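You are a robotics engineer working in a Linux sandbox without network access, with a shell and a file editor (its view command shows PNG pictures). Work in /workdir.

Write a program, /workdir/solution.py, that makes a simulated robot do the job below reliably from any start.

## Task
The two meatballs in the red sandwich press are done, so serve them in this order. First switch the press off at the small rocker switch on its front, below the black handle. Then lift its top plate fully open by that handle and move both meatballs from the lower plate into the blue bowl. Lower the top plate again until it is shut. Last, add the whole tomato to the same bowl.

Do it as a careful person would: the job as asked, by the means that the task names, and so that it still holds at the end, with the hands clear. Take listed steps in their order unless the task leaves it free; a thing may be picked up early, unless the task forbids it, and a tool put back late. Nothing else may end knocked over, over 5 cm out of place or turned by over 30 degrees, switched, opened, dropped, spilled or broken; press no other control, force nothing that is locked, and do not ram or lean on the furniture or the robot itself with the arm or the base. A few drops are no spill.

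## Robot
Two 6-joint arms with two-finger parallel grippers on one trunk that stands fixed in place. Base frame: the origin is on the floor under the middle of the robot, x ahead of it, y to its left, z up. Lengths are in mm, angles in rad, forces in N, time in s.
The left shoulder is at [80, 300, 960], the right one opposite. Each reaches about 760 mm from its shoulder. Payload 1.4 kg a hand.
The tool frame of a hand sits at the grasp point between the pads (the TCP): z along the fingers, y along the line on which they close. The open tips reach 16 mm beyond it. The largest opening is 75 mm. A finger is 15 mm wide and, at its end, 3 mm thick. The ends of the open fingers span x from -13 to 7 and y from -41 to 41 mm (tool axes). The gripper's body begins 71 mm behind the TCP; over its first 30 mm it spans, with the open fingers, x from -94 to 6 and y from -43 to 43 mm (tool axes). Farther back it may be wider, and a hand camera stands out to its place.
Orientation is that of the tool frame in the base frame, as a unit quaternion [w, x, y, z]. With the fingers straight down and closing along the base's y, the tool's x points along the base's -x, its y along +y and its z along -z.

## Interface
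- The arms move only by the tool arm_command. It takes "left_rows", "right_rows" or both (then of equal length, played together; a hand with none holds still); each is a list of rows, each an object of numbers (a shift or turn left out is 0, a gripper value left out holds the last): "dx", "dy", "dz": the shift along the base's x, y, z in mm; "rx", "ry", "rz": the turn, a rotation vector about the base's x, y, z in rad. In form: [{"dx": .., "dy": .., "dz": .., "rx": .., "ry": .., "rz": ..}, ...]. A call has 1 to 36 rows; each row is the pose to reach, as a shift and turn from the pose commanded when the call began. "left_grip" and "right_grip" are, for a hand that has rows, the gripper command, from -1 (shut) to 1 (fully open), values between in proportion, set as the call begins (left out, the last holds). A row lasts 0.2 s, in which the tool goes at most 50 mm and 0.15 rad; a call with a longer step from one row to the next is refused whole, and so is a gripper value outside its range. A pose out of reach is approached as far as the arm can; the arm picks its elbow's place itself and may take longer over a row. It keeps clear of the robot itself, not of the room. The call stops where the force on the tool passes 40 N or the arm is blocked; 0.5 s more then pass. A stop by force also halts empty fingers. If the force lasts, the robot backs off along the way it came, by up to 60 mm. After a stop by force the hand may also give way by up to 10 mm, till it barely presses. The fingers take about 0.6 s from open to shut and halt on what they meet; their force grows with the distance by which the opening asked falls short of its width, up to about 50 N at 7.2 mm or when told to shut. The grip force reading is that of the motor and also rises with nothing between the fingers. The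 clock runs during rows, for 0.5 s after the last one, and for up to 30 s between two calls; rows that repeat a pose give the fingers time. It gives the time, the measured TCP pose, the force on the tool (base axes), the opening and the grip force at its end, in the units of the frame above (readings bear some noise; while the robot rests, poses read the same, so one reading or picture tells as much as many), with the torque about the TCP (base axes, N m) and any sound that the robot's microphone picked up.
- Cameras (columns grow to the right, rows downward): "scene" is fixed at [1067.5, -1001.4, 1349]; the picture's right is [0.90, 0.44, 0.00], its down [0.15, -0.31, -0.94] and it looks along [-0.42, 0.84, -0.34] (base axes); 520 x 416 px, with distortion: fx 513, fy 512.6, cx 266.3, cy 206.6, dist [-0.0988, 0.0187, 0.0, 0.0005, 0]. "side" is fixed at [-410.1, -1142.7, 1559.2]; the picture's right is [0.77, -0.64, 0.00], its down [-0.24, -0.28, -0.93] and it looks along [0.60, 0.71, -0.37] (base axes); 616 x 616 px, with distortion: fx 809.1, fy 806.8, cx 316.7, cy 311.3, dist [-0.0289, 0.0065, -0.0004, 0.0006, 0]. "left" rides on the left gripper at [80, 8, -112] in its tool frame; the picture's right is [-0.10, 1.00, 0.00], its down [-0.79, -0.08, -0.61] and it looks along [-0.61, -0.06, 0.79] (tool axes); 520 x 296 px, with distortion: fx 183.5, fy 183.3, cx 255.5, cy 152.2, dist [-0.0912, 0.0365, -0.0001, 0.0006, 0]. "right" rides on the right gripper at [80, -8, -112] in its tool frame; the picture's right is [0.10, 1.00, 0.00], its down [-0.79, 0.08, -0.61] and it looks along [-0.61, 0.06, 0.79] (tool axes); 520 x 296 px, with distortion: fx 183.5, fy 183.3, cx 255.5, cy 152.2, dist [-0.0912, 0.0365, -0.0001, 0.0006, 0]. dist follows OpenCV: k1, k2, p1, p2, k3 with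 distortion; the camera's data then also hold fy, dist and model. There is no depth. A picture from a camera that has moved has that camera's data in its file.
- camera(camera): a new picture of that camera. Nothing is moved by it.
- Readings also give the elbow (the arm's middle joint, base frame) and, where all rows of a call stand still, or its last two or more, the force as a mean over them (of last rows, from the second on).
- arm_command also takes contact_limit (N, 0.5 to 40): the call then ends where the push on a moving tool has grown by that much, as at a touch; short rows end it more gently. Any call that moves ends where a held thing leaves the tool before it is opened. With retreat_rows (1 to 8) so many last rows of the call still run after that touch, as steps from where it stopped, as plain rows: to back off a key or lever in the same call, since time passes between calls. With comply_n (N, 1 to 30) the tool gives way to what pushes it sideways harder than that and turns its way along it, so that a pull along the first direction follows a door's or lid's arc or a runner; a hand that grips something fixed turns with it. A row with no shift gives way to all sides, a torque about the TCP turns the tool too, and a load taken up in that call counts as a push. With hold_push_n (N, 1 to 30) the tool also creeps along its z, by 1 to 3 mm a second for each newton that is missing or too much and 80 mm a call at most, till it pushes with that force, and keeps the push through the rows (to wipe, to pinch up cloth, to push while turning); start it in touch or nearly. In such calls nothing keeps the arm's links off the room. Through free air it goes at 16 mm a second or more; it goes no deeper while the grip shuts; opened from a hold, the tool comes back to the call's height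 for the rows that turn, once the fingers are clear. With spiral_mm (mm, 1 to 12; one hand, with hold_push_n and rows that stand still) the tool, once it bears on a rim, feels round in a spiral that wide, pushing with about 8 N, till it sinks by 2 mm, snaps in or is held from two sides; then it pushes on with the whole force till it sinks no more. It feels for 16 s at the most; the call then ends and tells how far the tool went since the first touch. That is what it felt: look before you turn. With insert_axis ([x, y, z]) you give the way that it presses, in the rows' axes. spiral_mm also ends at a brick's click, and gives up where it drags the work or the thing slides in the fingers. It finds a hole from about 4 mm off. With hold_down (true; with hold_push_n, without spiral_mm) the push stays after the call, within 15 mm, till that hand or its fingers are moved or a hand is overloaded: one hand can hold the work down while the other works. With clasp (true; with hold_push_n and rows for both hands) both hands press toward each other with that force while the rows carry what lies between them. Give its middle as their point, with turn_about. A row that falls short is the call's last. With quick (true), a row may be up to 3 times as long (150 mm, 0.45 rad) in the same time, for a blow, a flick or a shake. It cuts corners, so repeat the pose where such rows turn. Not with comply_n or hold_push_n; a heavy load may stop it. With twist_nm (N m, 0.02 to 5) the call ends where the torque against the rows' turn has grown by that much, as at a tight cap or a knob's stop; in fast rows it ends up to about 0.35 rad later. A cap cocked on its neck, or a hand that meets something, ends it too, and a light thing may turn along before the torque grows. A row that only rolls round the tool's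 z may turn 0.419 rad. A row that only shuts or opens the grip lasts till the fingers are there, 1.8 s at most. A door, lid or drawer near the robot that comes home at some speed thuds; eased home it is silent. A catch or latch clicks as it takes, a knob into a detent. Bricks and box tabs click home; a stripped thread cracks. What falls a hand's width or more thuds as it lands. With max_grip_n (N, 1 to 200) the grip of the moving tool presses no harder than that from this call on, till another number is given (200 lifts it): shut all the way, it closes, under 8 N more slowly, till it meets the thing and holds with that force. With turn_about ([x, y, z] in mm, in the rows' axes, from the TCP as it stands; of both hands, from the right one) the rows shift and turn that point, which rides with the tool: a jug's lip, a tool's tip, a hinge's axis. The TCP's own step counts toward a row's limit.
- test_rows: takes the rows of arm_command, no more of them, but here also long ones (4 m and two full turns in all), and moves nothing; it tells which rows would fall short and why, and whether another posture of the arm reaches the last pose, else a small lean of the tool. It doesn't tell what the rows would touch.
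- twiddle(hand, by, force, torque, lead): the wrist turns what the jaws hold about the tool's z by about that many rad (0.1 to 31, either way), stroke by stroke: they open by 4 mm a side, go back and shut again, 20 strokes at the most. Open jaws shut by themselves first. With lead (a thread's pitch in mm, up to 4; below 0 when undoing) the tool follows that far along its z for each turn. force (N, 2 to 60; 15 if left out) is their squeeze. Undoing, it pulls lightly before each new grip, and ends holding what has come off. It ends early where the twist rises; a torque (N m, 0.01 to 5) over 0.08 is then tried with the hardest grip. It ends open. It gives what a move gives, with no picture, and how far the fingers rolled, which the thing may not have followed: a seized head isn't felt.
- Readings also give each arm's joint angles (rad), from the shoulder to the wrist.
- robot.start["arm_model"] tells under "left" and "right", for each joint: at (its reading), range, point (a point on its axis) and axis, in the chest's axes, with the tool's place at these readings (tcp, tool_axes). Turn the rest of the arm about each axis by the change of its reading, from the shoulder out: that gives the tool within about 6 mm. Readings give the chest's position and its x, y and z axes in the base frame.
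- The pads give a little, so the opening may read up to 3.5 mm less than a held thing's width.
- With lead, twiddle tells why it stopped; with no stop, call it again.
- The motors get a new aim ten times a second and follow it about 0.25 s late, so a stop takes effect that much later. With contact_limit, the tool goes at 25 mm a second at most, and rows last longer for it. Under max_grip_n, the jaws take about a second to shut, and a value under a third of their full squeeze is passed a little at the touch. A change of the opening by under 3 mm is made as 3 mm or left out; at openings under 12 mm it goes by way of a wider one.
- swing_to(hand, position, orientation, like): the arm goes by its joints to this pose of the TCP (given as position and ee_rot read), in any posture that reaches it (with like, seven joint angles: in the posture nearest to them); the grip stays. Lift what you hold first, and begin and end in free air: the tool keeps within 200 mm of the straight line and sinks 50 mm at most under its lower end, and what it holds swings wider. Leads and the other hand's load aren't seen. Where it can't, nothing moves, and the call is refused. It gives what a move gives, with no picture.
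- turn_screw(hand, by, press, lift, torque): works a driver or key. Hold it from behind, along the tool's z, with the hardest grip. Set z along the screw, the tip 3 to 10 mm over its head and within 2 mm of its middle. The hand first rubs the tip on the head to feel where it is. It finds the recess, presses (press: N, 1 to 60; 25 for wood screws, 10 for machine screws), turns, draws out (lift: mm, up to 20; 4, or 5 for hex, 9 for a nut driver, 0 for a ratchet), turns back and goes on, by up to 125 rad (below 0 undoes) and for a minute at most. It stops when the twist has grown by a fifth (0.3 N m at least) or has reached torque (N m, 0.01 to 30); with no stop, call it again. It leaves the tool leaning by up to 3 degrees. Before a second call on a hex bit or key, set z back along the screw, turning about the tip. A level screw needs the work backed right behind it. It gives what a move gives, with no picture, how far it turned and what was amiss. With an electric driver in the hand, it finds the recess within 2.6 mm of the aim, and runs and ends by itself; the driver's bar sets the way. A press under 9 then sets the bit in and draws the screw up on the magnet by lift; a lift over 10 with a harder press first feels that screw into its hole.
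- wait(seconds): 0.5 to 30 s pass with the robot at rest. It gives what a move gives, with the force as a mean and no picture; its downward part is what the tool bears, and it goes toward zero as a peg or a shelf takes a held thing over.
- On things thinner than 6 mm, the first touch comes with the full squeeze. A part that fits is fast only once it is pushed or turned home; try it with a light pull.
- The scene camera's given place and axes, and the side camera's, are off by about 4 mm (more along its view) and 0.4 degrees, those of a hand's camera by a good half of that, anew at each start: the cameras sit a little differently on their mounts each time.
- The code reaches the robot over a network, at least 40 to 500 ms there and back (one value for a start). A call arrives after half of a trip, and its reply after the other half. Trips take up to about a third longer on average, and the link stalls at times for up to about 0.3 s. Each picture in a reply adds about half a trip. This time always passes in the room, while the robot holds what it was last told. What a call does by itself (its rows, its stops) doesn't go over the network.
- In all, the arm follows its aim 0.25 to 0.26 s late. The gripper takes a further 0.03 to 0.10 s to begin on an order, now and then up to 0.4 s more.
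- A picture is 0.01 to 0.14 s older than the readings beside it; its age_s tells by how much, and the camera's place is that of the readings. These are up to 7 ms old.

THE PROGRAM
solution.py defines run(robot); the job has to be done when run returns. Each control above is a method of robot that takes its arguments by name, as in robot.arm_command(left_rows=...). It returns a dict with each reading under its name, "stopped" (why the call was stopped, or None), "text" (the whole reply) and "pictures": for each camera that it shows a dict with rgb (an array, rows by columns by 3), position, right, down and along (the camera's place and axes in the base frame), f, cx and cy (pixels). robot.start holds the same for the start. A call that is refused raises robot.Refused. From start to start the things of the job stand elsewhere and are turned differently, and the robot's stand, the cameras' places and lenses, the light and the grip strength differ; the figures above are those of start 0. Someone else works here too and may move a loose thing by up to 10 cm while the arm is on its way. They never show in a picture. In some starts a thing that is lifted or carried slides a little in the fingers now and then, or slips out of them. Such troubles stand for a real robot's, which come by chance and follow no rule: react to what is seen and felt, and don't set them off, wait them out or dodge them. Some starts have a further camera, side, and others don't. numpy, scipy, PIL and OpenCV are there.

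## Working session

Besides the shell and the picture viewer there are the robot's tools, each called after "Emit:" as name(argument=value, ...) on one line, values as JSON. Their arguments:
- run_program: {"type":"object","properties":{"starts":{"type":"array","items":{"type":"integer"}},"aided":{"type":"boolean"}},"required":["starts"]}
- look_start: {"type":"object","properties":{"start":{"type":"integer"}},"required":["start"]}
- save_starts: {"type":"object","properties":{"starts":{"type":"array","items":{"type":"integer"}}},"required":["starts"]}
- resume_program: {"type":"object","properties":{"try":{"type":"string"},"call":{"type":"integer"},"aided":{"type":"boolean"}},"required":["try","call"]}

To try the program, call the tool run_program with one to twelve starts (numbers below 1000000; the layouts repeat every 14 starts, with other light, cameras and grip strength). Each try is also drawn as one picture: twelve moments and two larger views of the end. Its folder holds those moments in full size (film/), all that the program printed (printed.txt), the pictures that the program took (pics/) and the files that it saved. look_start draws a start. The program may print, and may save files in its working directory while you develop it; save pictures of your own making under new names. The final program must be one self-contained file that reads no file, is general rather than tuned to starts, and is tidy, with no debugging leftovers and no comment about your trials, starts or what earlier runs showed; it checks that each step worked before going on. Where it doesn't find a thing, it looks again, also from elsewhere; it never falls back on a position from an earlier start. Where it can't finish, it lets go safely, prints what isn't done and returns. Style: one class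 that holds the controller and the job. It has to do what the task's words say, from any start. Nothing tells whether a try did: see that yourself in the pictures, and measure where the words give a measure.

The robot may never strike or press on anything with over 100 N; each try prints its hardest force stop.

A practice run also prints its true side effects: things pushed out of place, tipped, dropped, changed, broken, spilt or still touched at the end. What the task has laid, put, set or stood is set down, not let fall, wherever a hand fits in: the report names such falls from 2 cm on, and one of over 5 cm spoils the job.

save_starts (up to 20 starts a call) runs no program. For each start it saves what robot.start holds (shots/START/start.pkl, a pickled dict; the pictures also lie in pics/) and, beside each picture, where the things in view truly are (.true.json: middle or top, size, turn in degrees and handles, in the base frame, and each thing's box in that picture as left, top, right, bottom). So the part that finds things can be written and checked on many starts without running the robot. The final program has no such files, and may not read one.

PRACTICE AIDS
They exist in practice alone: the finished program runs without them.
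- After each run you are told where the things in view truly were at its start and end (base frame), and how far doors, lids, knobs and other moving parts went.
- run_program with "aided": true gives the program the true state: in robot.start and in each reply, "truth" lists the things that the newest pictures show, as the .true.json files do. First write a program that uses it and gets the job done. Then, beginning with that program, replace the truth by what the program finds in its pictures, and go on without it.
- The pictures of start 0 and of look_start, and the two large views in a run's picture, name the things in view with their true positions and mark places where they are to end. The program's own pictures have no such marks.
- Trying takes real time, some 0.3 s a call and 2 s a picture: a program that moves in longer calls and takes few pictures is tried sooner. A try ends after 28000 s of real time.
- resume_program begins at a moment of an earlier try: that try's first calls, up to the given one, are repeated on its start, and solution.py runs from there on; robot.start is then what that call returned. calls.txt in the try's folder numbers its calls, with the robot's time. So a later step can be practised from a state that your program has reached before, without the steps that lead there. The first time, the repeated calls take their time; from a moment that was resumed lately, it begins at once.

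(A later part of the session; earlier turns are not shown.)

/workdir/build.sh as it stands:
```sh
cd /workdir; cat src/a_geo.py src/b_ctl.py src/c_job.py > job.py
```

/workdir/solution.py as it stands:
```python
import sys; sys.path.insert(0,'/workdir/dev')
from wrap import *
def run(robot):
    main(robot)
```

```bash
cd /workdir/dev; python summ.py 032; grep -h "out of reach" ../runs/032*/debug.txt | cut -c1-260; grep -c "out of reach" ../runs/032*/debug.txt
```

```text
== 032_start30 calls 213 side The meatballs and the tomato are in the bowl; the press is off and shut.
   [101] release meatball 2 rel bowl [7. 0.] h 23 pitch 49 hold [-4.  0.  3.] true [-2.  1.  2.]
   [125] release meatball 2 rel bowl [-239.  235.] h 136 pitch 26 hold [1. 0. 8.] true [ -50. -335. -183.]
   [143] release meatball 2 rel bowl [-6. -4.] h 39 pitch 51 hold [-3. -0.  5.] true [-6. -1.  4.]
   [205] release tomato rel bowl [ 1. -3.] h 65 pitch 45 hold [-1. -0.  4.] true [-3.  1.  3.]
   [206] tomato moved [  2. -11.  -4.] tilt 36
   plans 3 3 switch 1 unaligned 0 bowl [ 693. -144.  768.]
== 032_start44 calls 209 side The meatballs and the tomato are in the bowl; the press is off and shut.
   [97] release meatball 2 rel bowl [15.  1.] h 29 pitch 46 hold [-7.  0.  3.] true [-6.  0.  1.]
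   [122] release meatball 2 rel bowl [-238.  236.] h 140 pitch 26 hold [-3.  0.  5.] true [ -54. -331. -184.]
   [134] bowl moved [ 3. -1.  0.] tilt 0
   [141] release meatball 2 rel bowl [-3. -1.] h 48 pitch 47 hold [-5. -0.  3.] true [-8. -1. -1.]
   [142] bowl moved [-12.  -6.   0.] tilt 0
   [202] release tomato rel bowl [ 1. -2.] h 65 pitch 48 hold [-2. -0.  4.] true [-2.  1.  2.]
   [203] tomato moved [  3. -10.  -3.] tilt 33
   plans 3 3 switch 1 unaligned 0 bowl [ 684. -151.  768.]
== 032_start49 calls 202 side The meatballs and the tomato are in the bowl; the press is off and shut.
   [91] bowl moved [3. 1. 1.] tilt 2
   [94] release meatball 2 rel bowl [24.  3.] h 32 pitch 34 hold [ 0. -0.  8.] true [-0.  2.  4.]
   [115] release meatball 2 rel bowl [-234.  317.] h 127 pitch 10 hold [-1. -0.  8.] true [ -46. -284. -257.]
   [130] release meatball 2 rel bowl [21.  8.] h 39 pitch 34 hold [-3.  0.  7.] true [-5. -1.  8.]
   [194] release tomato rel bowl [ 2. -3.] h 66 pitch 38 hold [-5.  0.  0.] true [-7.  1.  1.]
   plans 3 3 switch 1 unaligned 0 bowl [ 738. -180.  769.]
== 032_start52 calls 207 side The meatballs and the tomato are in the bowl; the press is off and shut.
   [94] release meatball 2 rel bowl [3. 1.] h 27 pitch 52 hold [-4.  0.  3.] true [-6.  0.  5.]
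   [122] release meatball 2 rel bowl [-195.  277.] h 133 pitch 19 hold [-3.  0.  3.] true [ -78. -325. -217.]
   [138] release meatball 2 rel bowl [-14.  -5.] h 38 pitch 58 hold [-0. -0.  5.] true [-6. -0.  6.]
   [139] bowl moved [-2. -4.  0.] tilt 0
   [199] release tomato rel bowl [ 0. -2.] h 66 pitch 52 hold [-1. -0.  4.] true [-2. -1.  1.]
   plans 3 3 switch 1 unaligned 0 bowl [ 671. -160.  768.]
== 032_start58 calls 213 side The meatballs and the tomato are in the bowl; the press is off and shut.
   [99] release meatball 2 rel bowl [10.  3.] h 27 pitch 45 hold [-7.  0.  4.] true [ 1.  1. -0.]
   [124] release meatball 2 rel bowl [-243.  232.] h 134 pitch 21 hold [ 2. -0. 10.] true [ -58. -322. -217.]
   [142] bowl moved [9. 2. 0.] tilt 0
   [143] release meatball 2 rel bowl [-12.  -6.] h 45 pitch 47 hold [ 3. -0. 10.] true [ 3. -0.  6.]
   [205] release tomato rel bowl [ 2. -3.] h 66 pitch 42 hold [-3. -0.  3.] true [-3.  0.  1.]
   [206] tomato moved [  0. -12.  -4.] tilt 35
   plans 3 3 switch 1 unaligned 0 bowl [ 702. -142.  768.]
== 032_start59 calls 220 side The meatballs and the tomato are in the bowl; the press is off and shut.
   [88] release meatball 2 rel bowl [-3.  3.] h 27 pitch 63 hold [-2.  0.  3.] true [ 2.  3. -1.]
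   [109] release meatball 2 rel bowl [-171.  314.] h 132 pitch 21 hold [-0. -0.  6.] true [  -4. -321. -212.]
   [123] bowl moved [4. 2. 0.] tilt 0
   [125] bowl moved [2. 2. 0.] tilt 0
   [125] release meatball 2 rel bowl [25.  3.] h 34 pitch 57 hold [-2.  0.  4.] true [-6.  2.  6.]
   [174] STOP stopped in row 6 (right hand): the held thing left the tool; the commanded pose is now the measured one
   [180] release tomato rel bowl [-266.  -72.] h 26 pitch 63 hold [-5.  0.  4.] true [268. -49. -26.]
   [200] tomato moved [-1.  3.  0.] tilt 0
   [213] release tomato rel bowl [0. 1.] h 65 pitch 62 hold [-6.  0. -0.] true [-5.  2. -2.]
   plans 4 4 switch 1 unaligned 0 bowl [ 623. -126.  768.]
== 032_start61 calls 211 side The meatballs and the tomato are in the bowl; the press is off and shut.
   [104] release meatball 2 rel bowl [6. 2.] h 31 pitch 69 hold [-4. -0.  4.] true [-2. -0.  1.]
   [125] release meatball 2 rel bowl [-103.  299.] h 129 pitch 19 hold [2. 0. 8.] true [ -83. -320. -203.]
   [139] release meatball 2 rel bowl [-17.   0.] h 25 pitch 75 hold [ 2. -0.  8.] true [-1. -1. 10.]
   [204] release tomato rel bowl [6. 1.] h 66 pitch 61 hold [-7. -0.  3.] true [-5. -1.  1.]
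   plans 3 3 switch 1 unaligned 0 bowl [ 597. -164.  768.]
== 032_start62 calls 204 side The meatballs and the tomato are in the bowl; the press is off and shut.
   [97] release meatball 1 rel bowl [-4.  0.] h 26 pitch 60 hold [-7.  0.  3.] true [ 0. -0. -1.]
   [121] release meatball 2 rel bowl [-189.  304.] h 130 pitch 20 hold [-1. -0.  7.] true [ -11. -323. -209.]
   [135] bowl moved [5. 0. 0.] tilt 0
   [135] release meatball 2 rel bowl [25. -2.] h 44 pitch 30 hold [ 1. -0.  7.] true [-0.  1.  4.]
   [196] release tomato rel bowl [1. 0.] h 65 pitch 57 hold [-6. -0. -3.] true [-8. -2. -4.]
   [197] tomato moved [ 3. -8. -4.] tilt 29
   plans 3 3 switch 1 unaligned 0 bowl [ 646. -169.  768.]
../runs/032_start30/debug.txt:0
../runs/032_start44/debug.txt:0
../runs/032_start49/debug.txt:0
../runs/032_start52/debug.txt:0
../runs/032_start58/debug.txt:0
../runs/032_start59/debug.txt:0
../runs/032_start61/debug.txt:0
../runs/032_start62/debug.txt:0
```

View /workdir/runs/032_start44/film.png

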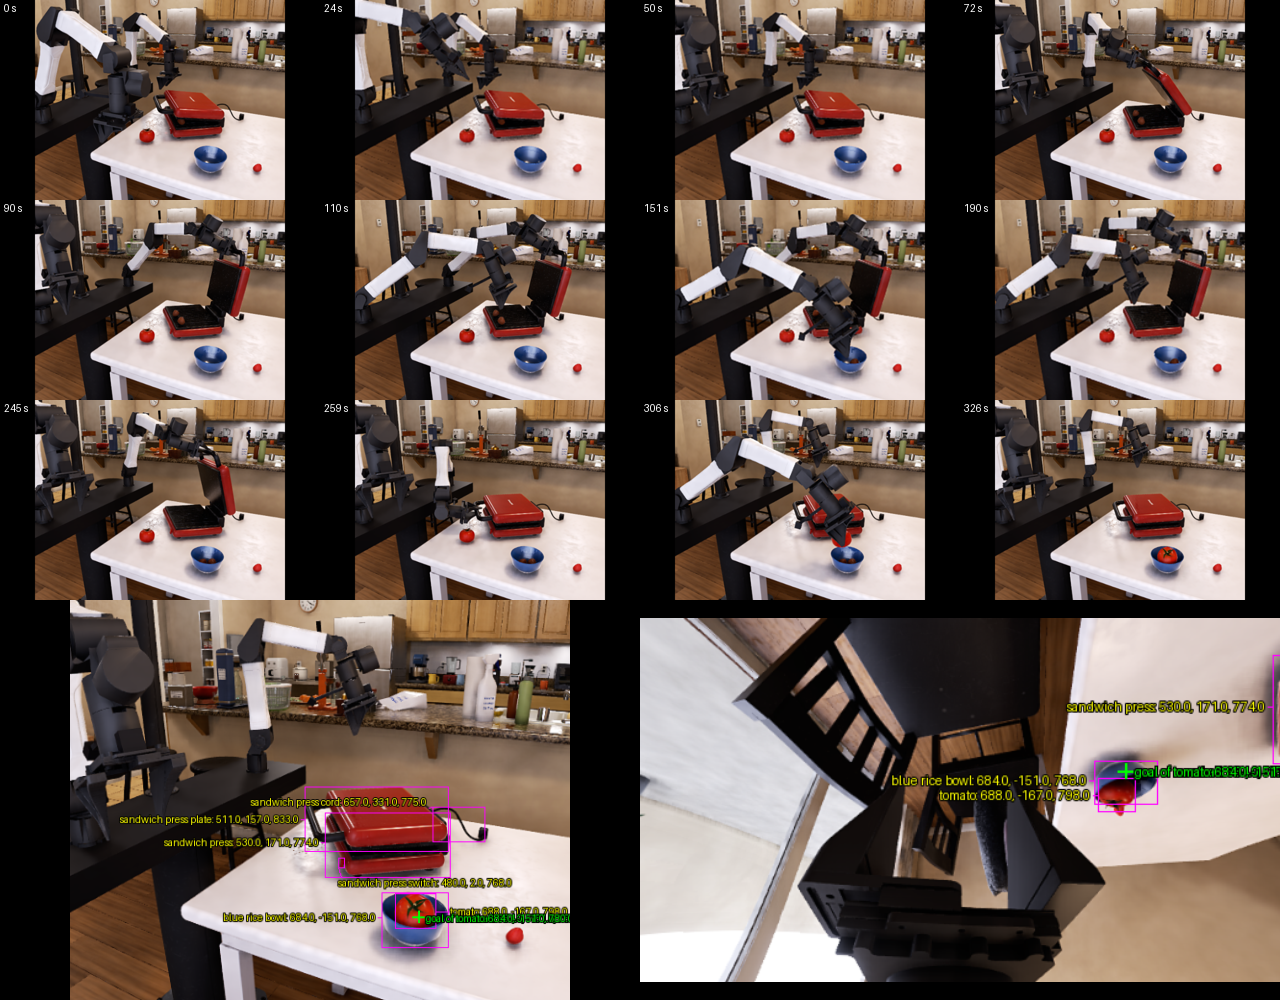

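Emit:
run_program(starts=[63,64,65,66,67,68,69,70,71,72,73,74], aided=true)

```text
start 63: the program ran to its end; ended at 333 s after 205 calls; force stops 0; side effects: none; picture: runs/033_start63/film.png
truly, at the start (base frame, mm): sandwich press switch middle [580.0, -48.0, 767.0], turned to 7.0 degrees (shut -7.0, open 7.0); sandwich press plate middle [614.0, 110.0, 852.0], turned to 7.9 degrees (shut 0.0, open 100.0); meatball middle [582.0, 28.0, 815.0], turned 28.0 degrees; blue rice bowl middle [735.0, -181.0, 768.0], turned -106.0 degrees; meatball middle [523.0, 156.0, 815.0], turned 37.0 degrees; tomato middle [547.0, -218.0, 766.0], turned -4.0 degrees; sandwich press middle [629.0, 121.0, 774.0], turned -55.0 degrees; sandwich press cord middle [757.0, 281.0, 775.0]
truly, at the end (base frame, mm): sandwich press switch middle [580.0, -48.0, 768.0], turned to -7.0 degrees (shut -7.0, open 7.0); sandwich press plate middle [611.0, 107.0, 833.0], turned to -0.0 degrees (shut 0.0, open 100.0); meatball middle [721.0, -190.0, 760.0], turned -146.0 degrees; blue rice bowl middle [736.0, -183.0, 768.0], turned -109.0 degrees; meatball middle [755.0, -185.0, 761.0], turned -18.0 degrees; tomato middle [730.0, -167.0, 801.0], turned 26.0 degrees
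truly, parts that move: sandwich press switch turns from -7 (shut) to 7 (open) degrees: 7 at the start, -7 to 7 on the way, -7 at the end; sandwich press plate turns from 0 (shut) to 100 (open) degrees: 7.9 at the start, -0 to 100 on the way, -0 at the end
    spot tomato right @press [295.  -80.5  59.4] err [ 1.1  2.  -1.6] r-0.0 27 0.87
[205] t=333.4 right n=24 p=[ 363.7 -411.   999.5] F=[ 5.3 -2.6  2.7] w=70.1 f=0.1 
The meatballs and the tomato are in the bowl; the press is off and shut.
 calls 206

start 64: the program ran to its end; ended at 407 s after 228 calls; force stops 0; side effects: none; picture: runs/033_start64/film.png
truly, at the start (base frame, mm): sandwich press switch middle [580.0, 2.0, 767.0], turned to 7.0 degrees (shut -7.0, open 7.0); sandwich press plate middle [614.0, 160.0, 852.0], turned to 8.0 degrees (shut 0.0, open 100.0); meatball middle [619.0, 38.0, 815.0], turned -40.0 degrees; blue rice bowl middle [753.0, -168.0, 768.0], turned 130.0 degrees; meatball middle [537.0, 191.0, 815.0], turned -160.0 degrees; tomato middle [552.0, -96.0, 766.0], turned 95.0 degrees; sandwich press middle [629.0, 171.0, 774.0], turned -55.0 degrees; sandwich press cord middle [757.0, 331.0, 775.0]
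truly, at the end (base frame, mm): sandwich press switch middle [583.0, 2.0, 768.0], turned to -7.0 degrees (shut -7.0, open 7.0); sandwich press plate middle [612.0, 158.0, 833.0], turned to -0.0 degrees (shut 0.0, open 100.0); meatball middle [742.0, -181.0, 759.0], turned -95.0 degrees; blue rice bowl middle [753.0, -169.0, 768.0], turned 129.0 degrees; meatball middle [767.0, -156.0, 761.0], turned 172.0 degrees; tomato middle [766.0, -178.0, 803.0], turned 80.0 degrees; sandwich press middle [630.0, 171.0, 774.0], turned -54.0 degrees
truly, parts that move: sandwich press switch turns from -7 (shut) to 7 (open) degrees: 7 at the start, -7 to 7 on the way, -7 at the end; sandwich press plate turns from 0 (shut) to 100 (open) degrees: 8 at the start, -0 to 100 on the way, -0 at the end
    confirm tomato right @press [355.9 -93.1  66.2] err [-6.4  2.   3.2] r+0.7 20 0.69
[228] t=407.1 right n=22 p=[ 354.6 -419.5  997.5] F=[ 5.5 -0.5  2.5] w=71.1 f=0.0 
The meatballs and the tomato are in the bowl; the press is off and shut.
 calls 229

start 65: the program ran to its end; ended at 345 s after 202 calls; force stops 0; side effects: meatball was let fall 3 cm into its place; picture: runs/033_start65/film.png
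truly, at the start (base frame, mm): sandwich press switch middle [580.0, -48.0, 767.0], turned to 7.0 degrees (shut -7.0, open 7.0); sandwich press plate middle [614.0, 110.0, 853.0], turned to 8.5 degrees (shut 0.0, open 100.0); meatball middle [582.0, 94.0, 815.0], turned -128.0 degrees; blue rice bowl middle [752.0, -162.0, 768.0], turned 81.0 degrees; meatball middle [497.0, 152.0, 815.0], turned -90.0 degrees; tomato middle [581.0, -199.0, 766.0], turned 29.0 degrees; sandwich press middle [629.0, 121.0, 774.0], turned -55.0 degrees; sandwich press cord middle [757.0, 281.0, 775.0]
truly, at the end (base frame, mm): sandwich press switch middle [580.0, -48.0, 768.0], turned to -7.0 degrees (shut -7.0, open 7.0); sandwich press plate middle [611.0, 107.0, 833.0], turned to -0.0 degrees (shut 0.0, open 100.0); meatball middle [768.0, -164.0, 760.0], turned -145.0 degrees; blue rice bowl middle [752.0, -162.0, 768.0], turned 81.0 degrees; meatball middle [737.0, -155.0, 760.0], turned -60.0 degrees; tomato middle [767.0, -162.0, 802.0], turned 23.0 degrees
truly, parts that move: sandwich press switch turns from -7 (shut) to 7 (open) degrees: 7 at the start, -7 to 7 on the way, -7 at the end; sandwich press plate turns from 0 (shut) to 100 (open) degrees: 8.5 at the start, -0 to 100 on the way, -0 at the end
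    spot tomato right @press [312.1 -52.1  62.5] err [ 1.7 -2.   0.5] r+0.4 31 1.00
[202] t=345.0 right n=24 p=[ 347.3 -415.4  997.7] F=[ 4.  -0.2  0.5] w=71.0 f=0.0 
The meatballs and the tomato are in the bowl; the press is off and shut.
 calls 203

start 66: the program ran to its end; ended at 301 s after 196 calls; force stops 0; side effects: none; picture: runs/033_start66/film.png
truly, at the start (base frame, mm): sandwich press switch middle [530.0, 2.0, 767.0], turned to 7.0 degrees (shut -7.0, open 7.0); sandwich press plate middle [564.0, 159.0, 850.0], turned to 7.0 degrees (shut 0.0, open 100.0); meatball middle [542.0, 57.0, 815.0], turned -13.0 degrees; blue rice bowl middle [673.0, -156.0, 768.0], turned 155.0 degrees; meatball middle [493.0, 139.0, 815.0], turned 107.0 degrees; tomato middle [546.0, -168.0, 766.0], turned -169.0 degrees; sandwich press middle [579.0, 171.0, 774.0], turned -55.0 degrees; sandwich press cord middle [707.0, 331.0, 775.0]; sandwich press plug middle [800.0, 350.0, 754.0], turned -90.0 degrees
truly, at the end (base frame, mm): sandwich press switch middle [530.0, 2.0, 768.0], turned to -7.0 degrees (shut -7.0, open 7.0); sandwich press plate middle [560.0, 157.0, 833.0], turned to -0.0 degrees (shut 0.0, open 100.0); meatball middle [690.0, -153.0, 761.0], turned -23.0 degrees; blue rice bowl middle [672.0, -157.0, 768.0], turned 156.0 degrees; meatball middle [656.0, -161.0, 759.0], turned 86.0 degrees; tomato middle [672.0, -160.0, 801.0], turned -177.0 degrees; sandwich press middle [579.0, 171.0, 774.0], turned -55.0 degrees; sandwich press cord middle [707.0, 331.0, 775.0]
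truly, parts that move: sandwich press switch turns from -7 (shut) to 7 (open) degrees: 7 at the start, -7 to 7 on the way, -7 at the end; sandwich press plate turns from 0 (shut) to 100 (open) degrees: 7 at the start, -0 to 100 on the way, -0 at the end
    confirm tomato right @press [ 322.4 -110.3   56.8] err [-2.1  3.3 -4.2] r+0.1 23 1.00
[196] t=300.6 right n=23 p=[ 359.6 -406.9  992.8] F=[-1.2 -0.2 -2.1] w=70.8 f=0.1 
The meatballs and the tomato are in the bowl; the press is off and shut.
 calls 197

start 67: the program ran to its end; ended at 420 s after 230 calls; force stops 0; side effects: none; picture: runs/033_start67/film.png
truly, at the start (base frame, mm): sandwich press switch middle [580.0, -48.0, 767.0], turned to 7.0 degrees (shut -7.0, open 7.0); sandwich press plate middle [614.0, 110.0, 853.0], turned to 8.4 degrees (shut 0.0, open 100.0); meatball middle [627.0, 2.0, 815.0], turned -92.0 degrees; blue rice bowl middle [670.0, -226.0, 768.0], turned -70.0 degrees; meatball middle [606.0, 57.0, 815.0], turned 29.0 degrees; tomato middle [486.0, -134.0, 766.0], turned 160.0 degrees; sandwich press middle [629.0, 121.0, 774.0], turned -55.0 degrees; sandwich press cord middle [757.0, 281.0, 775.0]
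truly, at the end (base frame, mm): sandwich press switch middle [580.0, -48.0, 768.0], turned to -7.0 degrees (shut -7.0, open 7.0); sandwich press plate middle [611.0, 107.0, 833.0], turned to -0.0 degrees (shut 0.0, open 100.0); meatball middle [682.0, -240.0, 762.0], turned -104.0 degrees; blue rice bowl middle [667.0, -230.0, 768.0], turned -76.0 degrees; meatball middle [650.0, -235.0, 761.0], turned -17.0 degrees; tomato middle [673.0, -215.0, 794.0], turned 161.0 degrees
truly, parts that move: sandwich press switch turns from -7 (shut) to 7 (open) degrees: 7 at the start, -7 to 7 on the way, -7 at the end; sandwich press plate turns from 0 (shut) to 100 (open) degrees: 8.4 at the start, -0 to 100 on the way, -0 at the end
    confirm tomato right @press [ 307.8 -164.3   69.3] err [ 7.9 -6.8 15.3] r+0.3 22 0.85
[230] t=419.8 right n=24 p=[ 349.5 -409.4  996.1] F=[-1.3 -0.9 -0.9] w=70.4 f=0.0 
The meatballs and the tomato are in the bowl; the press is off and shut.
 calls 231

start 68: the program ran to its end; ended at 358 s after 205 calls; force stops 0; side effects: none; picture: runs/033_start68/film.png
truly, at the start (base frame, mm): sandwich press switch middle [580.0, 2.0, 767.0], turned to 7.0 degrees (shut -7.0, open 7.0); sandwich press plate middle [614.0, 160.0, 853.0], turned to 8.3 degrees (shut 0.0, open 100.0); meatball middle [611.0, 79.0, 815.0], turned -119.0 degrees; blue rice bowl middle [766.0, -128.0, 768.0], turned 16.0 degrees; meatball middle [563.0, 164.0, 815.0], turned 39.0 degrees; tomato middle [524.0, -116.0, 766.0], turned -89.0 degrees; sandwich press middle [629.0, 171.0, 774.0], turned -55.0 degrees; sandwich press cord middle [757.0, 331.0, 775.0]
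truly, at the end (base frame, mm): sandwich press switch middle [580.0, 2.0, 768.0], turned to -7.0 degrees (shut -7.0, open 7.0); sandwich press plate middle [610.0, 157.0, 833.0], turned to -0.0 degrees (shut 0.0, open 100.0); meatball middle [783.0, -126.0, 761.0], turned -158.0 degrees; blue rice bowl middle [766.0, -130.0, 768.0], turned 13.0 degrees; tomato middle [767.0, -146.0, 800.0], turned -110.0 degrees; sandwich press middle [629.0, 171.0, 774.0], turned -55.0 degrees
truly, parts that move: sandwich press switch turns from -7 (shut) to 7 (open) degrees: 7 at the start, -7 to 7 on the way, -7 at the end; sandwich press plate turns from 0 (shut) to 100 (open) degrees: 8.3 at the start, -0 to 100 on the way, -0 at the end
    spot tomato right @press [340.3 -68.   63.6] err [1.5 0.8 3.6] r+0.7 32 0.97
[205] t=357.8 right n=27 p=[ 359.6 -418.4  993.2] F=[ 6.9 -1.4  2.6] w=71.3 f=0.1 
The meatballs and the tomato are in the bowl; the press is off and shut.
 calls 206

start 69: the program ran to its end; ended at 359 s after 210 calls; force stops 0; side effects: meatball was let fall 3 cm into its place; picture: runs/033_start69/film.png
truly, at the start (base frame, mm): sandwich press switch middle [580.0, -48.0, 767.0], turned to 7.0 degrees (shut -7.0, open 7.0); sandwich press plate middle [614.0, 110.0, 853.0], turned to 8.2 degrees (shut 0.0, open 100.0); meatball middle [593.0, 10.0, 815.0], turned 132.0 degrees; blue rice bowl middle [775.0, -200.0, 768.0], turned 178.0 degrees; meatball middle [563.0, 109.0, 815.0], turned 43.0 degrees; tomato middle [504.0, -192.0, 766.0], turned 62.0 degrees; sandwich press middle [629.0, 121.0, 774.0], turned -55.0 degrees; sandwich press cord middle [757.0, 281.0, 775.0]
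truly, at the end (base frame, mm): sandwich press switch middle [580.0, -48.0, 768.0], turned to -7.0 degrees (shut -7.0, open 7.0); sandwich press plate middle [611.0, 107.0, 833.0], turned to -0.0 degrees (shut 0.0, open 100.0); meatball middle [759.0, -200.0, 759.0], turned 86.0 degrees; blue rice bowl middle [775.0, -201.0, 768.0], turned 177.0 degrees; meatball middle [792.0, -197.0, 761.0], turned 31.0 degrees; tomato middle [776.0, -204.0, 804.0], turned 65.0 degrees
truly, parts that move: sandwich press switch turns from -7 (shut) to 7 (open) degrees: 7 at the start, -7 to 7 on the way, -7 at the end; sandwich press plate turns from 0 (shut) to 100 (open) degrees: 8.2 at the start, -0 to 100 on the way, -0 at the end
    confirm tomato right @press [350.8 -62.5  62.2] err [ 0.3  3.5 -1.8] r+0.5 29 1.00
[210] t=359.1 right n=24 p=[ 357.1 -412.   997.9] F=[ 3.2 -2.4  2.2] w=70.7 f=0.0 
The meatballs and the tomato are in the bowl; the press is off and shut.
 calls 211

start 70: the program ran to its end; ended at 401 s after 203 calls; force stops 0; side effects: meatball was let fall 2 cm into its place; picture: runs/033_start70/film.png
truly, at the start (base frame, mm): sandwich press switch middle [580.0, 2.0, 767.0], turned to 7.0 degrees (shut -7.0, open 7.0); sandwich press plate middle [614.0, 160.0, 851.0], turned to 7.4 degrees (shut 0.0, open 100.0); meatball middle [617.0, 51.0, 815.0], turned 79.0 degrees; blue rice bowl middle [768.0, -121.0, 768.0], turned 94.0 degrees; meatball middle [562.0, 111.0, 815.0], turned -88.0 degrees; tomato middle [504.0, -86.0, 766.0], turned 19.0 degrees; sandwich press middle [629.0, 171.0, 774.0], turned -55.0 degrees; sandwich press cord middle [757.0, 331.0, 775.0]
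truly, at the end (base frame, mm): sandwich press switch middle [580.0, 2.0, 768.0], turned to -7.0 degrees (shut -7.0, open 7.0); sandwich press plate middle [610.0, 157.0, 833.0], turned to -0.0 degrees (shut 0.0, open 100.0); meatball middle [786.0, -124.0, 761.0], turned 47.0 degrees; blue rice bowl middle [768.0, -122.0, 768.0], turned 92.0 degrees; tomato middle [773.0, -138.0, 801.0], turned -16.0 degrees; sandwich press middle [629.0, 171.0, 774.0], turned -55.0 degrees
truly, parts that move: sandwich press switch turns from -7 (shut) to 7 (open) degrees: 7 at the start, -7 to 7 on the way, -7 at the end; sandwich press plate turns from 0 (shut) to 100 (open) degrees: 7.4 at the start, -0 to 100 on the way, -0 at the end
    spot tomato right @press [336.5 -61.9  64.1] err [ 0.8 -2.7  3.1] r+0.7 36 1.00
[203] t=401.2 right n=23 p=[ 361.4 -413.8  999.8] F=[ 5.2 -0.9  1.9] w=72.8 f=0.0 
The meatballs and the tomato are in the bowl; the press is off and shut.
 calls 204

start 71: the program ran to its end; ended at 359 s after 203 calls; force stops 0; side effects: meatball was let fall 3 cm into its place; picture: runs/033_start71/film.png
truly, at the start (base frame, mm): sandwich press switch middle [580.0, -48.0, 767.0], turned to 7.0 degrees (shut -7.0, open 7.0); sandwich press plate middle [614.0, 110.0, 854.0], turned to 8.6 degrees (shut 0.0, open 100.0); meatball middle [645.0, 6.0, 815.0], turned 73.0 degrees; blue rice bowl middle [779.0, -182.0, 768.0], turned -90.0 degrees; meatball middle [546.0, 136.0, 815.0], turned -87.0 degrees; tomato middle [526.0, -210.0, 766.0], turned -122.0 degrees; sandwich press middle [629.0, 121.0, 774.0], turned -55.0 degrees; sandwich press cord middle [757.0, 281.0, 775.0]
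truly, at the end (base frame, mm): sandwich press switch middle [580.0, -48.0, 768.0], turned to -7.0 degrees (shut -7.0, open 7.0); sandwich press plate middle [611.0, 107.0, 833.0], turned to -0.0 degrees (shut 0.0, open 100.0); meatball middle [798.0, -183.0, 761.0], turned 46.0 degrees; blue rice bowl middle [779.0, -182.0, 768.0], turned -90.0 degrees; meatball middle [767.0, -167.0, 760.0], turned -139.0 degrees; tomato middle [778.0, -198.0, 796.0], turned -151.0 degrees
truly, parts that move: sandwich press switch turns from -7 (shut) to 7 (open) degrees: 7 at the start, -7 to 7 on the way, -7 at the end; sandwich press plate turns from 0 (shut) to 100 (open) degrees: 8.6 at the start, -0 to 100 on the way, -0 at the end
    spot tomato right @press [347.8 -62.5  60.4] err [ 1.  -1.6  4.4] r+0.3 34 0.94
[203] t=359.2 right n=24 p=[ 352.  -412.4  999.3] F=[ 1.2 -0.2 -0.8] w=71.2 f=0.2 
The meatballs and the tomato are in the bowl; the press is off and shut.
 calls 204

start 72: the program ran to its end; ended at 321 s after 204 calls; force stops 0; side effects: meatball was let fall 2 cm into its place; picture: runs/033_start72/film.png
truly, at the start (base frame, mm): sandwich press switch middle [480.0, 2.0, 767.0], turned to 7.0 degrees (shut -7.0, open 7.0); sandwich press plate middle [514.0, 159.0, 850.0], turned to 7.0 degrees (shut 0.0, open 100.0); meatball middle [520.0, 29.0, 815.0], turned -64.0 degrees; blue rice bowl middle [693.0, -144.0, 768.0], turned 107.0 degrees; meatball middle [465.0, 103.0, 815.0], turned 24.0 degrees; tomato middle [404.0, -74.0, 766.0], turned -90.0 degrees; sandwich press middle [529.0, 171.0, 774.0], turned -55.0 degrees; sandwich press cord middle [657.0, 331.0, 775.0]
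truly, at the end (base frame, mm): sandwich press switch middle [480.0, 2.0, 768.0], turned to -7.0 degrees (shut -7.0, open 7.0); sandwich press plate middle [511.0, 157.0, 833.0], turned to -0.0 degrees (shut 0.0, open 100.0); meatball middle [686.0, -155.0, 759.0], turned -83.0 degrees; blue rice bowl middle [695.0, -141.0, 768.0], turned 108.0 degrees; meatball middle [702.0, -126.0, 760.0], turned 85.0 degrees; tomato middle [711.0, -147.0, 797.0], turned -119.0 degrees; sandwich press middle [529.0, 171.0, 774.0], turned -55.0 degrees; sandwich press cord middle [657.0, 331.0, 775.0]
truly, parts that move: sandwich press switch turns from -7 (shut) to 7 (open) degrees: 7 at the start, -7 to 7 on the way, -7 at the end; sandwich press plate turns from 0 (shut) to 100 (open) degrees: 7 at the start, -0 to 100 on the way, -0 at the end
    spot tomato right @press [364.8 -40.4  60.9] err [-0.1 -7.1  3.9] r+0.0 26 0.87
[204] t=320.7 right n=16 p=[ 349.5 -404.9  997.6] F=[ 3.3 -0.9  1.8] w=69.8 f=0.1 
The meatballs and the tomato are in the bowl; the press is off and shut.
 calls 205

start 73: the program ran to its end; ended at 316 s after 194 calls; force stops 0; side effects: none; picture: runs/033_start73/film.png
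truly, at the start (base frame, mm): sandwich press switch middle [530.0, 2.0, 767.0], turned to 7.0 degrees (shut -7.0, open 7.0); sandwich press plate middle [564.0, 160.0, 853.0], turned to 8.2 degrees (shut 0.0, open 100.0); meatball middle [553.0, 104.0, 815.0], turned -58.0 degrees; blue rice bowl middle [617.0, -130.0, 768.0], turned -160.0 degrees; tomato middle [367.0, -199.0, 766.0], turned 144.0 degrees; sandwich press middle [579.0, 171.0, 774.0], turned -55.0 degrees; sandwich press cord middle [707.0, 331.0, 775.0]; sandwich press plug middle [800.0, 350.0, 754.0], turned -90.0 degrees
truly, at the end (base frame, mm): sandwich press switch middle [530.0, 2.0, 768.0], turned to -7.0 degrees (shut -7.0, open 7.0); sandwich press plate middle [561.0, 157.0, 833.0], turned to -0.0 degrees (shut 0.0, open 100.0); meatball middle [612.0, -127.0, 761.0], turned -106.0 degrees; blue rice bowl middle [629.0, -132.0, 768.0], turned -163.0 degrees; meatball middle [638.0, -146.0, 760.0], turned -78.0 degrees; tomato middle [640.0, -120.0, 796.0], turned 147.0 degrees; sandwich press middle [580.0, 171.0, 774.0], turned -55.0 degrees; sandwich press cord middle [707.0, 331.0, 775.0]
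truly, parts that move: sandwich press switch turns from -7 (shut) to 7 (open) degrees: 7 at the start, -7 to 7 on the way, -7 at the end; sandwich press plate turns from 0 (shut) to 100 (open) degrees: 8.2 at the start, -0 to 100 on the way, -0 at the end
    confirm tomato right @press [ 275.9 -126.8   68.1] err [ 3.1 -9.  12.1] r+0.4 25 0.96
[194] t=315.4 right n=21 p=[ 361.5 -416.7 1000.1] F=[ 3.3 -0.3  1.6] w=71.1 f=0.1 
The meatballs and the tomato are in the bowl; the press is off and shut.
 calls 195

start 74: the program ran to its end; ended at 288 s after 194 calls; force stops 0; side effects: none; picture: runs/033_start74/film.png
truly, at the start (base frame, mm): sandwich press switch middle [530.0, 2.0, 767.0], turned to 7.0 degrees (shut -7.0, open 7.0); sandwich press plate middle [564.0, 160.0, 851.0], turned to 7.4 degrees (shut 0.0, open 100.0); meatball middle [559.0, 64.0, 815.0], turned -28.0 degrees; blue rice bowl middle [588.0, -133.0, 768.0], turned 130.0 degrees; meatball middle [506.0, 136.0, 815.0], turned -168.0 degrees; tomato middle [366.0, -194.0, 766.0], turned 28.0 degrees; sandwich press middle [579.0, 171.0, 774.0], turned -55.0 degrees; sandwich press cord middle [707.0, 331.0, 775.0]; sandwich press plug middle [800.0, 350.0, 754.0], turned -90.0 degrees
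truly, at the end (base frame, mm): sandwich press switch middle [530.0, 2.0, 768.0], turned to -7.0 degrees (shut -7.0, open 7.0); sandwich press plate middle [561.0, 157.0, 833.0], turned to -0.0 degrees (shut 0.0, open 100.0); meatball middle [573.0, -133.0, 761.0], turned -54.0 degrees; blue rice bowl middle [590.0, -132.0, 768.0], turned 132.0 degrees; meatball middle [605.0, -129.0, 760.0], turned 138.0 degrees; tomato middle [596.0, -135.0, 802.0], turned 27.0 degrees; sandwich press middle [579.0, 171.0, 774.0], turned -55.0 degrees; sandwich press cord middle [707.0, 331.0, 775.0]
truly, parts that move: sandwich press switch turns from -7 (shut) to 7 (open) degrees: 7 at the start, -7 to 7 on the way, -7 at the end; sandwich press plate turns from 0 (shut) to 100 (open) degrees: 7.4 at the start, -0 to 100 on the way, -0 at the end
    confirm tomato right @press [ 260.8 -162.9   67.9] err [ 0.4 -1.4  5.9] r+0.2 35 0.97
[194] t=287.9 right n=20 p=[ 352.3 -416.   995.5] F=[-0.7  1.8 -1.6] w=70.7 f=0.1 
The meatballs and the tomato are in the bowl; the press is off and shut.
 calls 195
```

```bash
cd /workdir/dev; python summ.py 033 | grep -v "release meatball . rel bowl \[ *-[0-9][0-9][0-9]\|release meatball . rel bowl \[ *-[0-9]*\. *[0-9][0-9][0-9]\.\]" | cut -c1-130; grep -h "out of reach" ../runs/033*/debug.txt | cut -c1-260
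```

```text
== 033_start63 calls 206 side The meatballs and the tomato are in the bowl; the press is off and shut.
   [91] bowl moved [ 2. -2.  0.] tilt 0
   [91] release meatball 2 rel bowl [19.  2.] h 31 pitch 35 hold [ 1. -0.  5.] true [-0. -1.  2.]
   [130] release meatball 2 rel bowl [19.  1.] h 29 pitch 37 hold [2. 0. 7.] true [1. 0. 4.]
   [198] release tomato rel bowl [4. 3.] h 71 pitch 37 hold [3. 0. 4.] true [-0.  1.  3.]
   [199] tomato moved [-2. 11. -5.] tilt 69
   plans 3 3 switch 1 unaligned 0 bowl [ 737. -183.  768.]
== 033_start64 calls 229 side The meatballs and the tomato are in the bowl; the press is off and shut.
   [121] release meatball 2 rel bowl [20.  1.] h 38 pitch 30 hold [0. 0. 6.] true [-4. -2.  7.]
   [159] release meatball 2 rel bowl [18. 10.] h 41 pitch 30 hold [-3.  0.  6.] true [-0. -2.  1.]
   [221] release tomato rel bowl [ 8. -5.] h 67 pitch 30 hold [-1. -0.  1.] true [-2. -2. -3.]
   plans 3 3 switch 2 unaligned 2 bowl [ 753. -168.  768.]
== 033_start65 calls 203 side The meatballs and the tomato are in the bowl; the press is off and shut.
   [92] release meatball 2 rel bowl [18. -7.] h 41 pitch 27 hold [ 2. -0.  9.] true [3. 1. 5.]
   [132] release meatball 2 rel bowl [-7. -3.] h 53 pitch 32 hold [-3.  0.  5.] true [-3. -0.  3.]
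   [196] release tomato rel bowl [ 4. -1.] h 67 pitch 29 hold [-6. -0.  1.] true [-8.  0. -1.]
   plans 3 3 switch 1 unaligned 0 bowl [ 752. -162.  768.]
== 033_start66 calls 197 side The meatballs and the tomato are in the bowl; the press is off and shut.
   [92] release meatball 2 rel bowl [8. 2.] h 27 pitch 53 hold [-4.  0.  4.] true [-6. -0.  7.]
   [129] release meatball 2 rel bowl [-11.  -1.] h 41 pitch 58 hold [-1. -0.  6.] true [-2. -0.  4.]
   [190] release tomato rel bowl [-3.  1.] h 65 pitch 53 hold [-7.  0.  5.] true [-5. -1. -3.]
   plans 3 3 switch 1 unaligned 0 bowl [ 673. -156.  768.]
== 033_start67 calls 231 side The meatballs and the tomato are in the bowl; the press is off and shut.
   [122] release meatball 2 rel bowl [ 3. -3.] h 22 pitch 53 hold [ 0. -0.  5.] true [ 3. -2.  3.]
   [123] bowl moved [-2. -2.  0.] tilt 0
   [160] release meatball 2 rel bowl [-14.  -4.] h 38 pitch 59 hold [ 4. -0.  8.] true [ 1. -3.  8.]
   [224] release tomato rel bowl [-2. -3.] h 69 pitch 55 hold [-2. -0.  3.] true [-0. -3. -1.]
   [225] tomato moved [ 3. 13. -9.] tilt 37
   plans 3 3 switch 2 unaligned 0 bowl [ 668. -228.  768.]
== 033_start68 calls 206 side The meatballs and the tomato are in the bowl; the press is off and shut.
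   [94] release meatball 2 rel bowl [ 6. -1.] h 43 pitch 27 hold [-2. -0.  7.] true [ 1. -5.  2.]
   [132] release meatball 2 rel bowl [-2. -6.] h 50 pitch 30 hold [ 1. -0.  8.] true [-1. -2.  7.]
   [198] release tomato rel bowl [ 2. -9.] h 64 pitch 25 hold [ 3. -0.  5.] true [ 3. -3.  2.]
   [199] tomato moved [-2. -4. -2.] tilt 49
   plans 3 3 switch 1 unaligned 0 bowl [ 766. -128.  768.]
== 033_start69 calls 211 side The meatballs and the tomato are in the bowl; the press is off and shut.
   [103] release meatball 1 rel bowl [-3.  0.] h 48 pitch 30 hold [-0. -0.  3.] true [-1. -1.  4.]
   [142] release meatball 2 rel bowl [11. -6.] h 48 pitch 25 hold [ 0. -0.  5.] true [ 0. -1.  8.]
   [204] release tomato rel bowl [ 2. -2.] h 66 pitch 24 hold [-5.  0.  1.] true [-6. -1. -2.]
   plans 3 3 switch 1 unaligned 1 bowl [ 775. -200.  768.]
== 033_start70 calls 204 side The meatballs and the tomato are in the bowl; the press is off and shut.
   [94] release meatball 2 rel bowl [ 0. -4.] h 46 pitch 28 hold [ 1. -0.  6.] true [ 1. -1.  6.]
   [133] release meatball 2 rel bowl [-12.  -6.] h 52 pitch 33 hold [-2.  0.  5.] true [-2. -1.  0.]
   [197] release tomato rel bowl [ 3. -3.] h 66 pitch 23 hold [-2.  0.  2.] true [-3. -0.  1.]
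   [198] tomato moved [  2. -10.  -3.] tilt 43
   plans 3 3 switch 1 unaligned 0 bowl [ 768. -121.  768.]
== 033_start71 calls 204 side The meatballs and the tomato are in the bowl; the press is off and shut.
   [92] release meatball 2 rel bowl [-6. -3.] h 53 pitch 27 hold [-3. -0.  5.] true [-3. -1.  2.]
   [132] release meatball 2 rel bowl [-18.  -4.] h 51 pitch 30 hold [2. 0. 7.] true [5. 1. 0.]
   [196] release tomato rel bowl [ 0. -2.] h 66 pitch 23 hold [-3.  0.  2.] true [-4. -1. -2.]
   [197] tomato moved [ -2. -10.  -6.] tilt 47
   plans 3 3 switch 1 unaligned 3 bowl [ 779. -182.  768.]
== 033_start72 calls 205 side The meatballs and the tomato are in the bowl; the press is off and shut.
   [100] release meatball 2 rel bowl [13.  3.] h 26 pitch 44 hold [-2.  0.  5.] true [1. 3. 1.]
   [137] bowl moved [2. 3. 0.] tilt 0
   [137] release meatball 2 rel bowl [18. 18.] h 42 pitch 31 hold [-1. -0.  6.] true [-7.  5.  8.]
   [198] release tomato rel bowl [4. 1.] h 66 pitch 44 hold [-5.  0.  2.] true [-6.  1.  1.]
   [199] tomato moved [ 8. -5. -3.] tilt 29
   plans 3 3 switch 1 unaligned 0 bowl [ 695. -141.  768.]
== 033_start73 calls 195 side The meatballs and the tomato are in the bowl; the press is off and shut.
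   [87] release meatball 2 rel bowl [-1.  4.] h 22 pitch 63 hold [0. 0. 7.] true [2. 4. 4.]
   [122] bowl moved [6. 0. 4.] tilt 10
   [124] bowl moved [ 6. -2. -4.] tilt 0
   [124] release meatball 2 rel bowl [23. -7.] h 41 pitch 33 hold [2. 0. 6.] true [-3.  4. 11.]
   [172] tomato moved [-1.  3.  0.] tilt 0
   [186] release tomato rel bowl [3. 4.] h 65 pitch 61 hold [-4.  0. -0.] true [-6.  3.  0.]
   plans 3 3 switch 1 unaligned 2 bowl [ 629. -132.  768.]
== 033_start74 calls 195 side The meatballs and the tomato are in the bowl; the press is off and shut.
   [89] release meatball 1 rel bowl [-3.  2.] h 22 pitch 69 hold [4. 0. 8.] true [3. 3. 6.]
   [126] bowl moved [2. 2. 0.] tilt 0
   [126] release meatball 2 rel bowl [20. -1.] h 28 pitch 34 hold [ 4. -0.  7.] true [8. 3. 2.]
   [174] tomato moved [-1.  3.  0.] tilt 0
   [187] release tomato rel bowl [2. 1.] h 66 pitch 61 hold [-4.  0. -1.] true [-6.  3.  1.]
   [188] tomato moved [ 0. -3.  0.] tilt 6
   plans 3 3 switch 1 unaligned 0 bowl [ 590. -131.  768.]
```

```bash
cd /workdir; sh build.sh; cp job.py solution.py; cp -r src src_v8; python -m py_compile solution.py && echo ok; awk 'length>120' solution.py | wc -l; grep -n "open(\|truth\|import \|print(" solution.py; grep -n -i "trial\|start [0-9]\|earlier\|TODO\|debug" solution.py; sed -n '/def body_room/,/def search(/p;/def follow/,/def take_in/p;/def park/,/def work_with/p' solution.py; md5sum solution.py
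```

```text
ok
0
8:import itertools
10:import cv2
11:import numpy as np
12:from scipy.linalg import block_diag
13:from scipy.ndimage import map_coordinates
14:from scipy.spatial.distance import cdist
15:from scipy.spatial.transform import Rotation
1526:                print(f"While letting go: {trouble}.")
1554:                print(f"Stopped: {trouble}. Not done: {'; '.join(words for words, _ in steps[number:])}.")
1556:        print("The meatballs and the tomato are in the bowl; the press is off and shut.")
914:            trials = np.clip(options + self.random.uniform(0.3, 0.9, (80, 1)) * (leader - options + a - b), low, high)
915:            tried = merit(trials)
916:            options, merits = np.where((tried > merits)[:, None], trials, options), np.maximum(tried, merits)
    def body_room(self, hand, joints):
        """How far the forearm and hand are from where the robot, going by its readings, keeps them off its body."""
        arm = self.arms[hand]
        centres, radii = arm_spheres(arm, joints - self.state[ERROR[hand]], hand_spheres(hand, WIDEST)[::4])
        return np.min([box_gap(part, centres) - radii for part in arm["body"]], 0)[..., 7:].min(-1)

    def route(self, hand, goal, width):
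        """The shortest of some paths to these joint angles that keeps its distance from everything."""
        arm, start, vias = self.arms[hand], self.joints(hand), []
        for tool in tool_pose(arm, np.array([start, goal])):
            inward = unit((arm["point"][0] - tool[:3, 3]) * (1, 1, 0))
            shifts = grid((0, 30, 70, 120, 190), (0, 50, 110), (0, 50))[1:] @ [UP, inward, -tool[:3, 2]]
            joints, possible = self.solve(hand, frame(at=shifts) @ tool, 0.02)
            vias.append([[]] + [[via] for via in joints[possible]])
        routes = [np.array([start, *a, *b, goal]) for a, b in itertools.product(*vias)]
        lever = np.array([500, 500, 400, 250, 200, 90])
        routes.sort(key=lambda route: norm(np.diff(route, axis=0) * lever).sum())

        def rooms(path):
            return np.array([self.room(hand, path, width), self.body_room(hand, path)])

        (first, last), best = np.hsplit(rooms(np.array([start, goal])) - 2, 2), (-np.inf, None)
        for route in routes[:12] + routes[12::max(len(routes) // 150, 1)]:
            along = np.r_[0, np.cumsum(norm(np.diff(route, axis=0) * lever) + 1e-6)]
            steps = np.union1d(np.arange(0, along[-1], 15), along)
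            path = np.column_stack([np.interp(steps, along, column) for column in route.T])
            wanted = np.minimum(np.minimum(first + 0.1 * steps, last + 0.1 * (along[-1] - steps)), 22)
            to_things, to_body = (rooms(path) - wanted).min(1)
            slack = min(to_things, 7 * np.tanh(to_body / 20))  # the body only stops the arm, so it counts for less
            if slack > best[0]:
                best = slack, path
            if slack >= 0:
                break
        if best[0] < -8:
            raise RuntimeError(f"no free way for the {hand} hand")
        return best[1]

    def search(self, low, high, merit):
    def follow(self, hand, path, pace):
        """Moves the arm along true joint angles, by at most `pace` mm a row. Returns whether it got there."""
        arm = self.arms[hand]
        tools, bend = tool_pose(arm, path), elbow_bend(arm, path - self.state[ERROR[hand]])
        needs = [norm(np.diff(tools[:, :3, 3], axis=0)) / pace + 1e-6,
                 norm(turn_between(tools[:-1], tools[1:])) / min(0.005 * pace, 0.11),
                 np.abs(np.diff(bend)) / np.interp(bend[1:], (STRETCHED, 2 * STRETCHED), (0.028, 0.25))]
        along = np.r_[0, np.cumsum(np.max(needs, 0))]
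        steps = np.r_[0, np.cumsum(np.convolve(np.ones(int(along[-1]) + 1), np.ones(2 + (along[-1] > 4))))]
        rows = np.column_stack([np.interp(steps / steps[-1] * along[-1], along, column) for column in path.T])
        heading = rows[1:] - rows[np.maximum(np.arange(1, len(rows)) - 4, 0)]
        leads = FRICTION * np.tanh(heading / 0.002)
        aims, self.leads[hand] = rows[1:] - self.state[ERROR[hand]] + leads, leads[-1]
        return all(self.command(hand, part) for part in np.array_split(aims, -(-len(aims) // 36)))

    def command(self, hand, aims, **options):
        """One call that aims the joints at each of these readings in turn. Returns whether it got there."""
        arm = self.arms[hand]
        start, tools = tool_pose(arm, self.aims[hand]), tool_pose(arm, aims)
        rows = np.column_stack([tools[:, :3, 3] - start[:3, 3], turn_between(start, tools)])
        rows = [dict(zip(("dx", "dy", "dz", "rx", "ry", "rz"), row)) for row in rows.tolist()]
        self.take_in(hand, self.robot.arm_command(**{f"{hand}_rows": rows}, **options))
        self.aims[hand] = aims[-1]
        balked = "out of reach" in self.reading["text"]
        short = norm((tool_pose(arm, self.angles[hand]) - tools[-1])[:3, 3])
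        arrived = not self.reading["stopped"] and short < (30 if balked else 45)
        if balked or not arrived:
            self.aim_here(hand)
        return arrived

    def take_in(self, hand, reading):
    def park(self, hand):
        """Takes the hand out of the way, high and near its shoulder."""
        shoulder = self.arms[hand]["point"][1]
        yaw = 0.4 * np.sign(shoulder[1])
        for _ in range(3):
            if self.travel(hand, frame(aim(yaw, 1.2, 0), shoulder + spin(UP, yaw) @ (290, 0, 30))):
                return
            self.line_to(hand, frame(at=(8, 0, 50)) @ self.tool(hand))

    def work_with(self, hand):
5677d3a530fbac588b17c55bee54c623  solution.py
```

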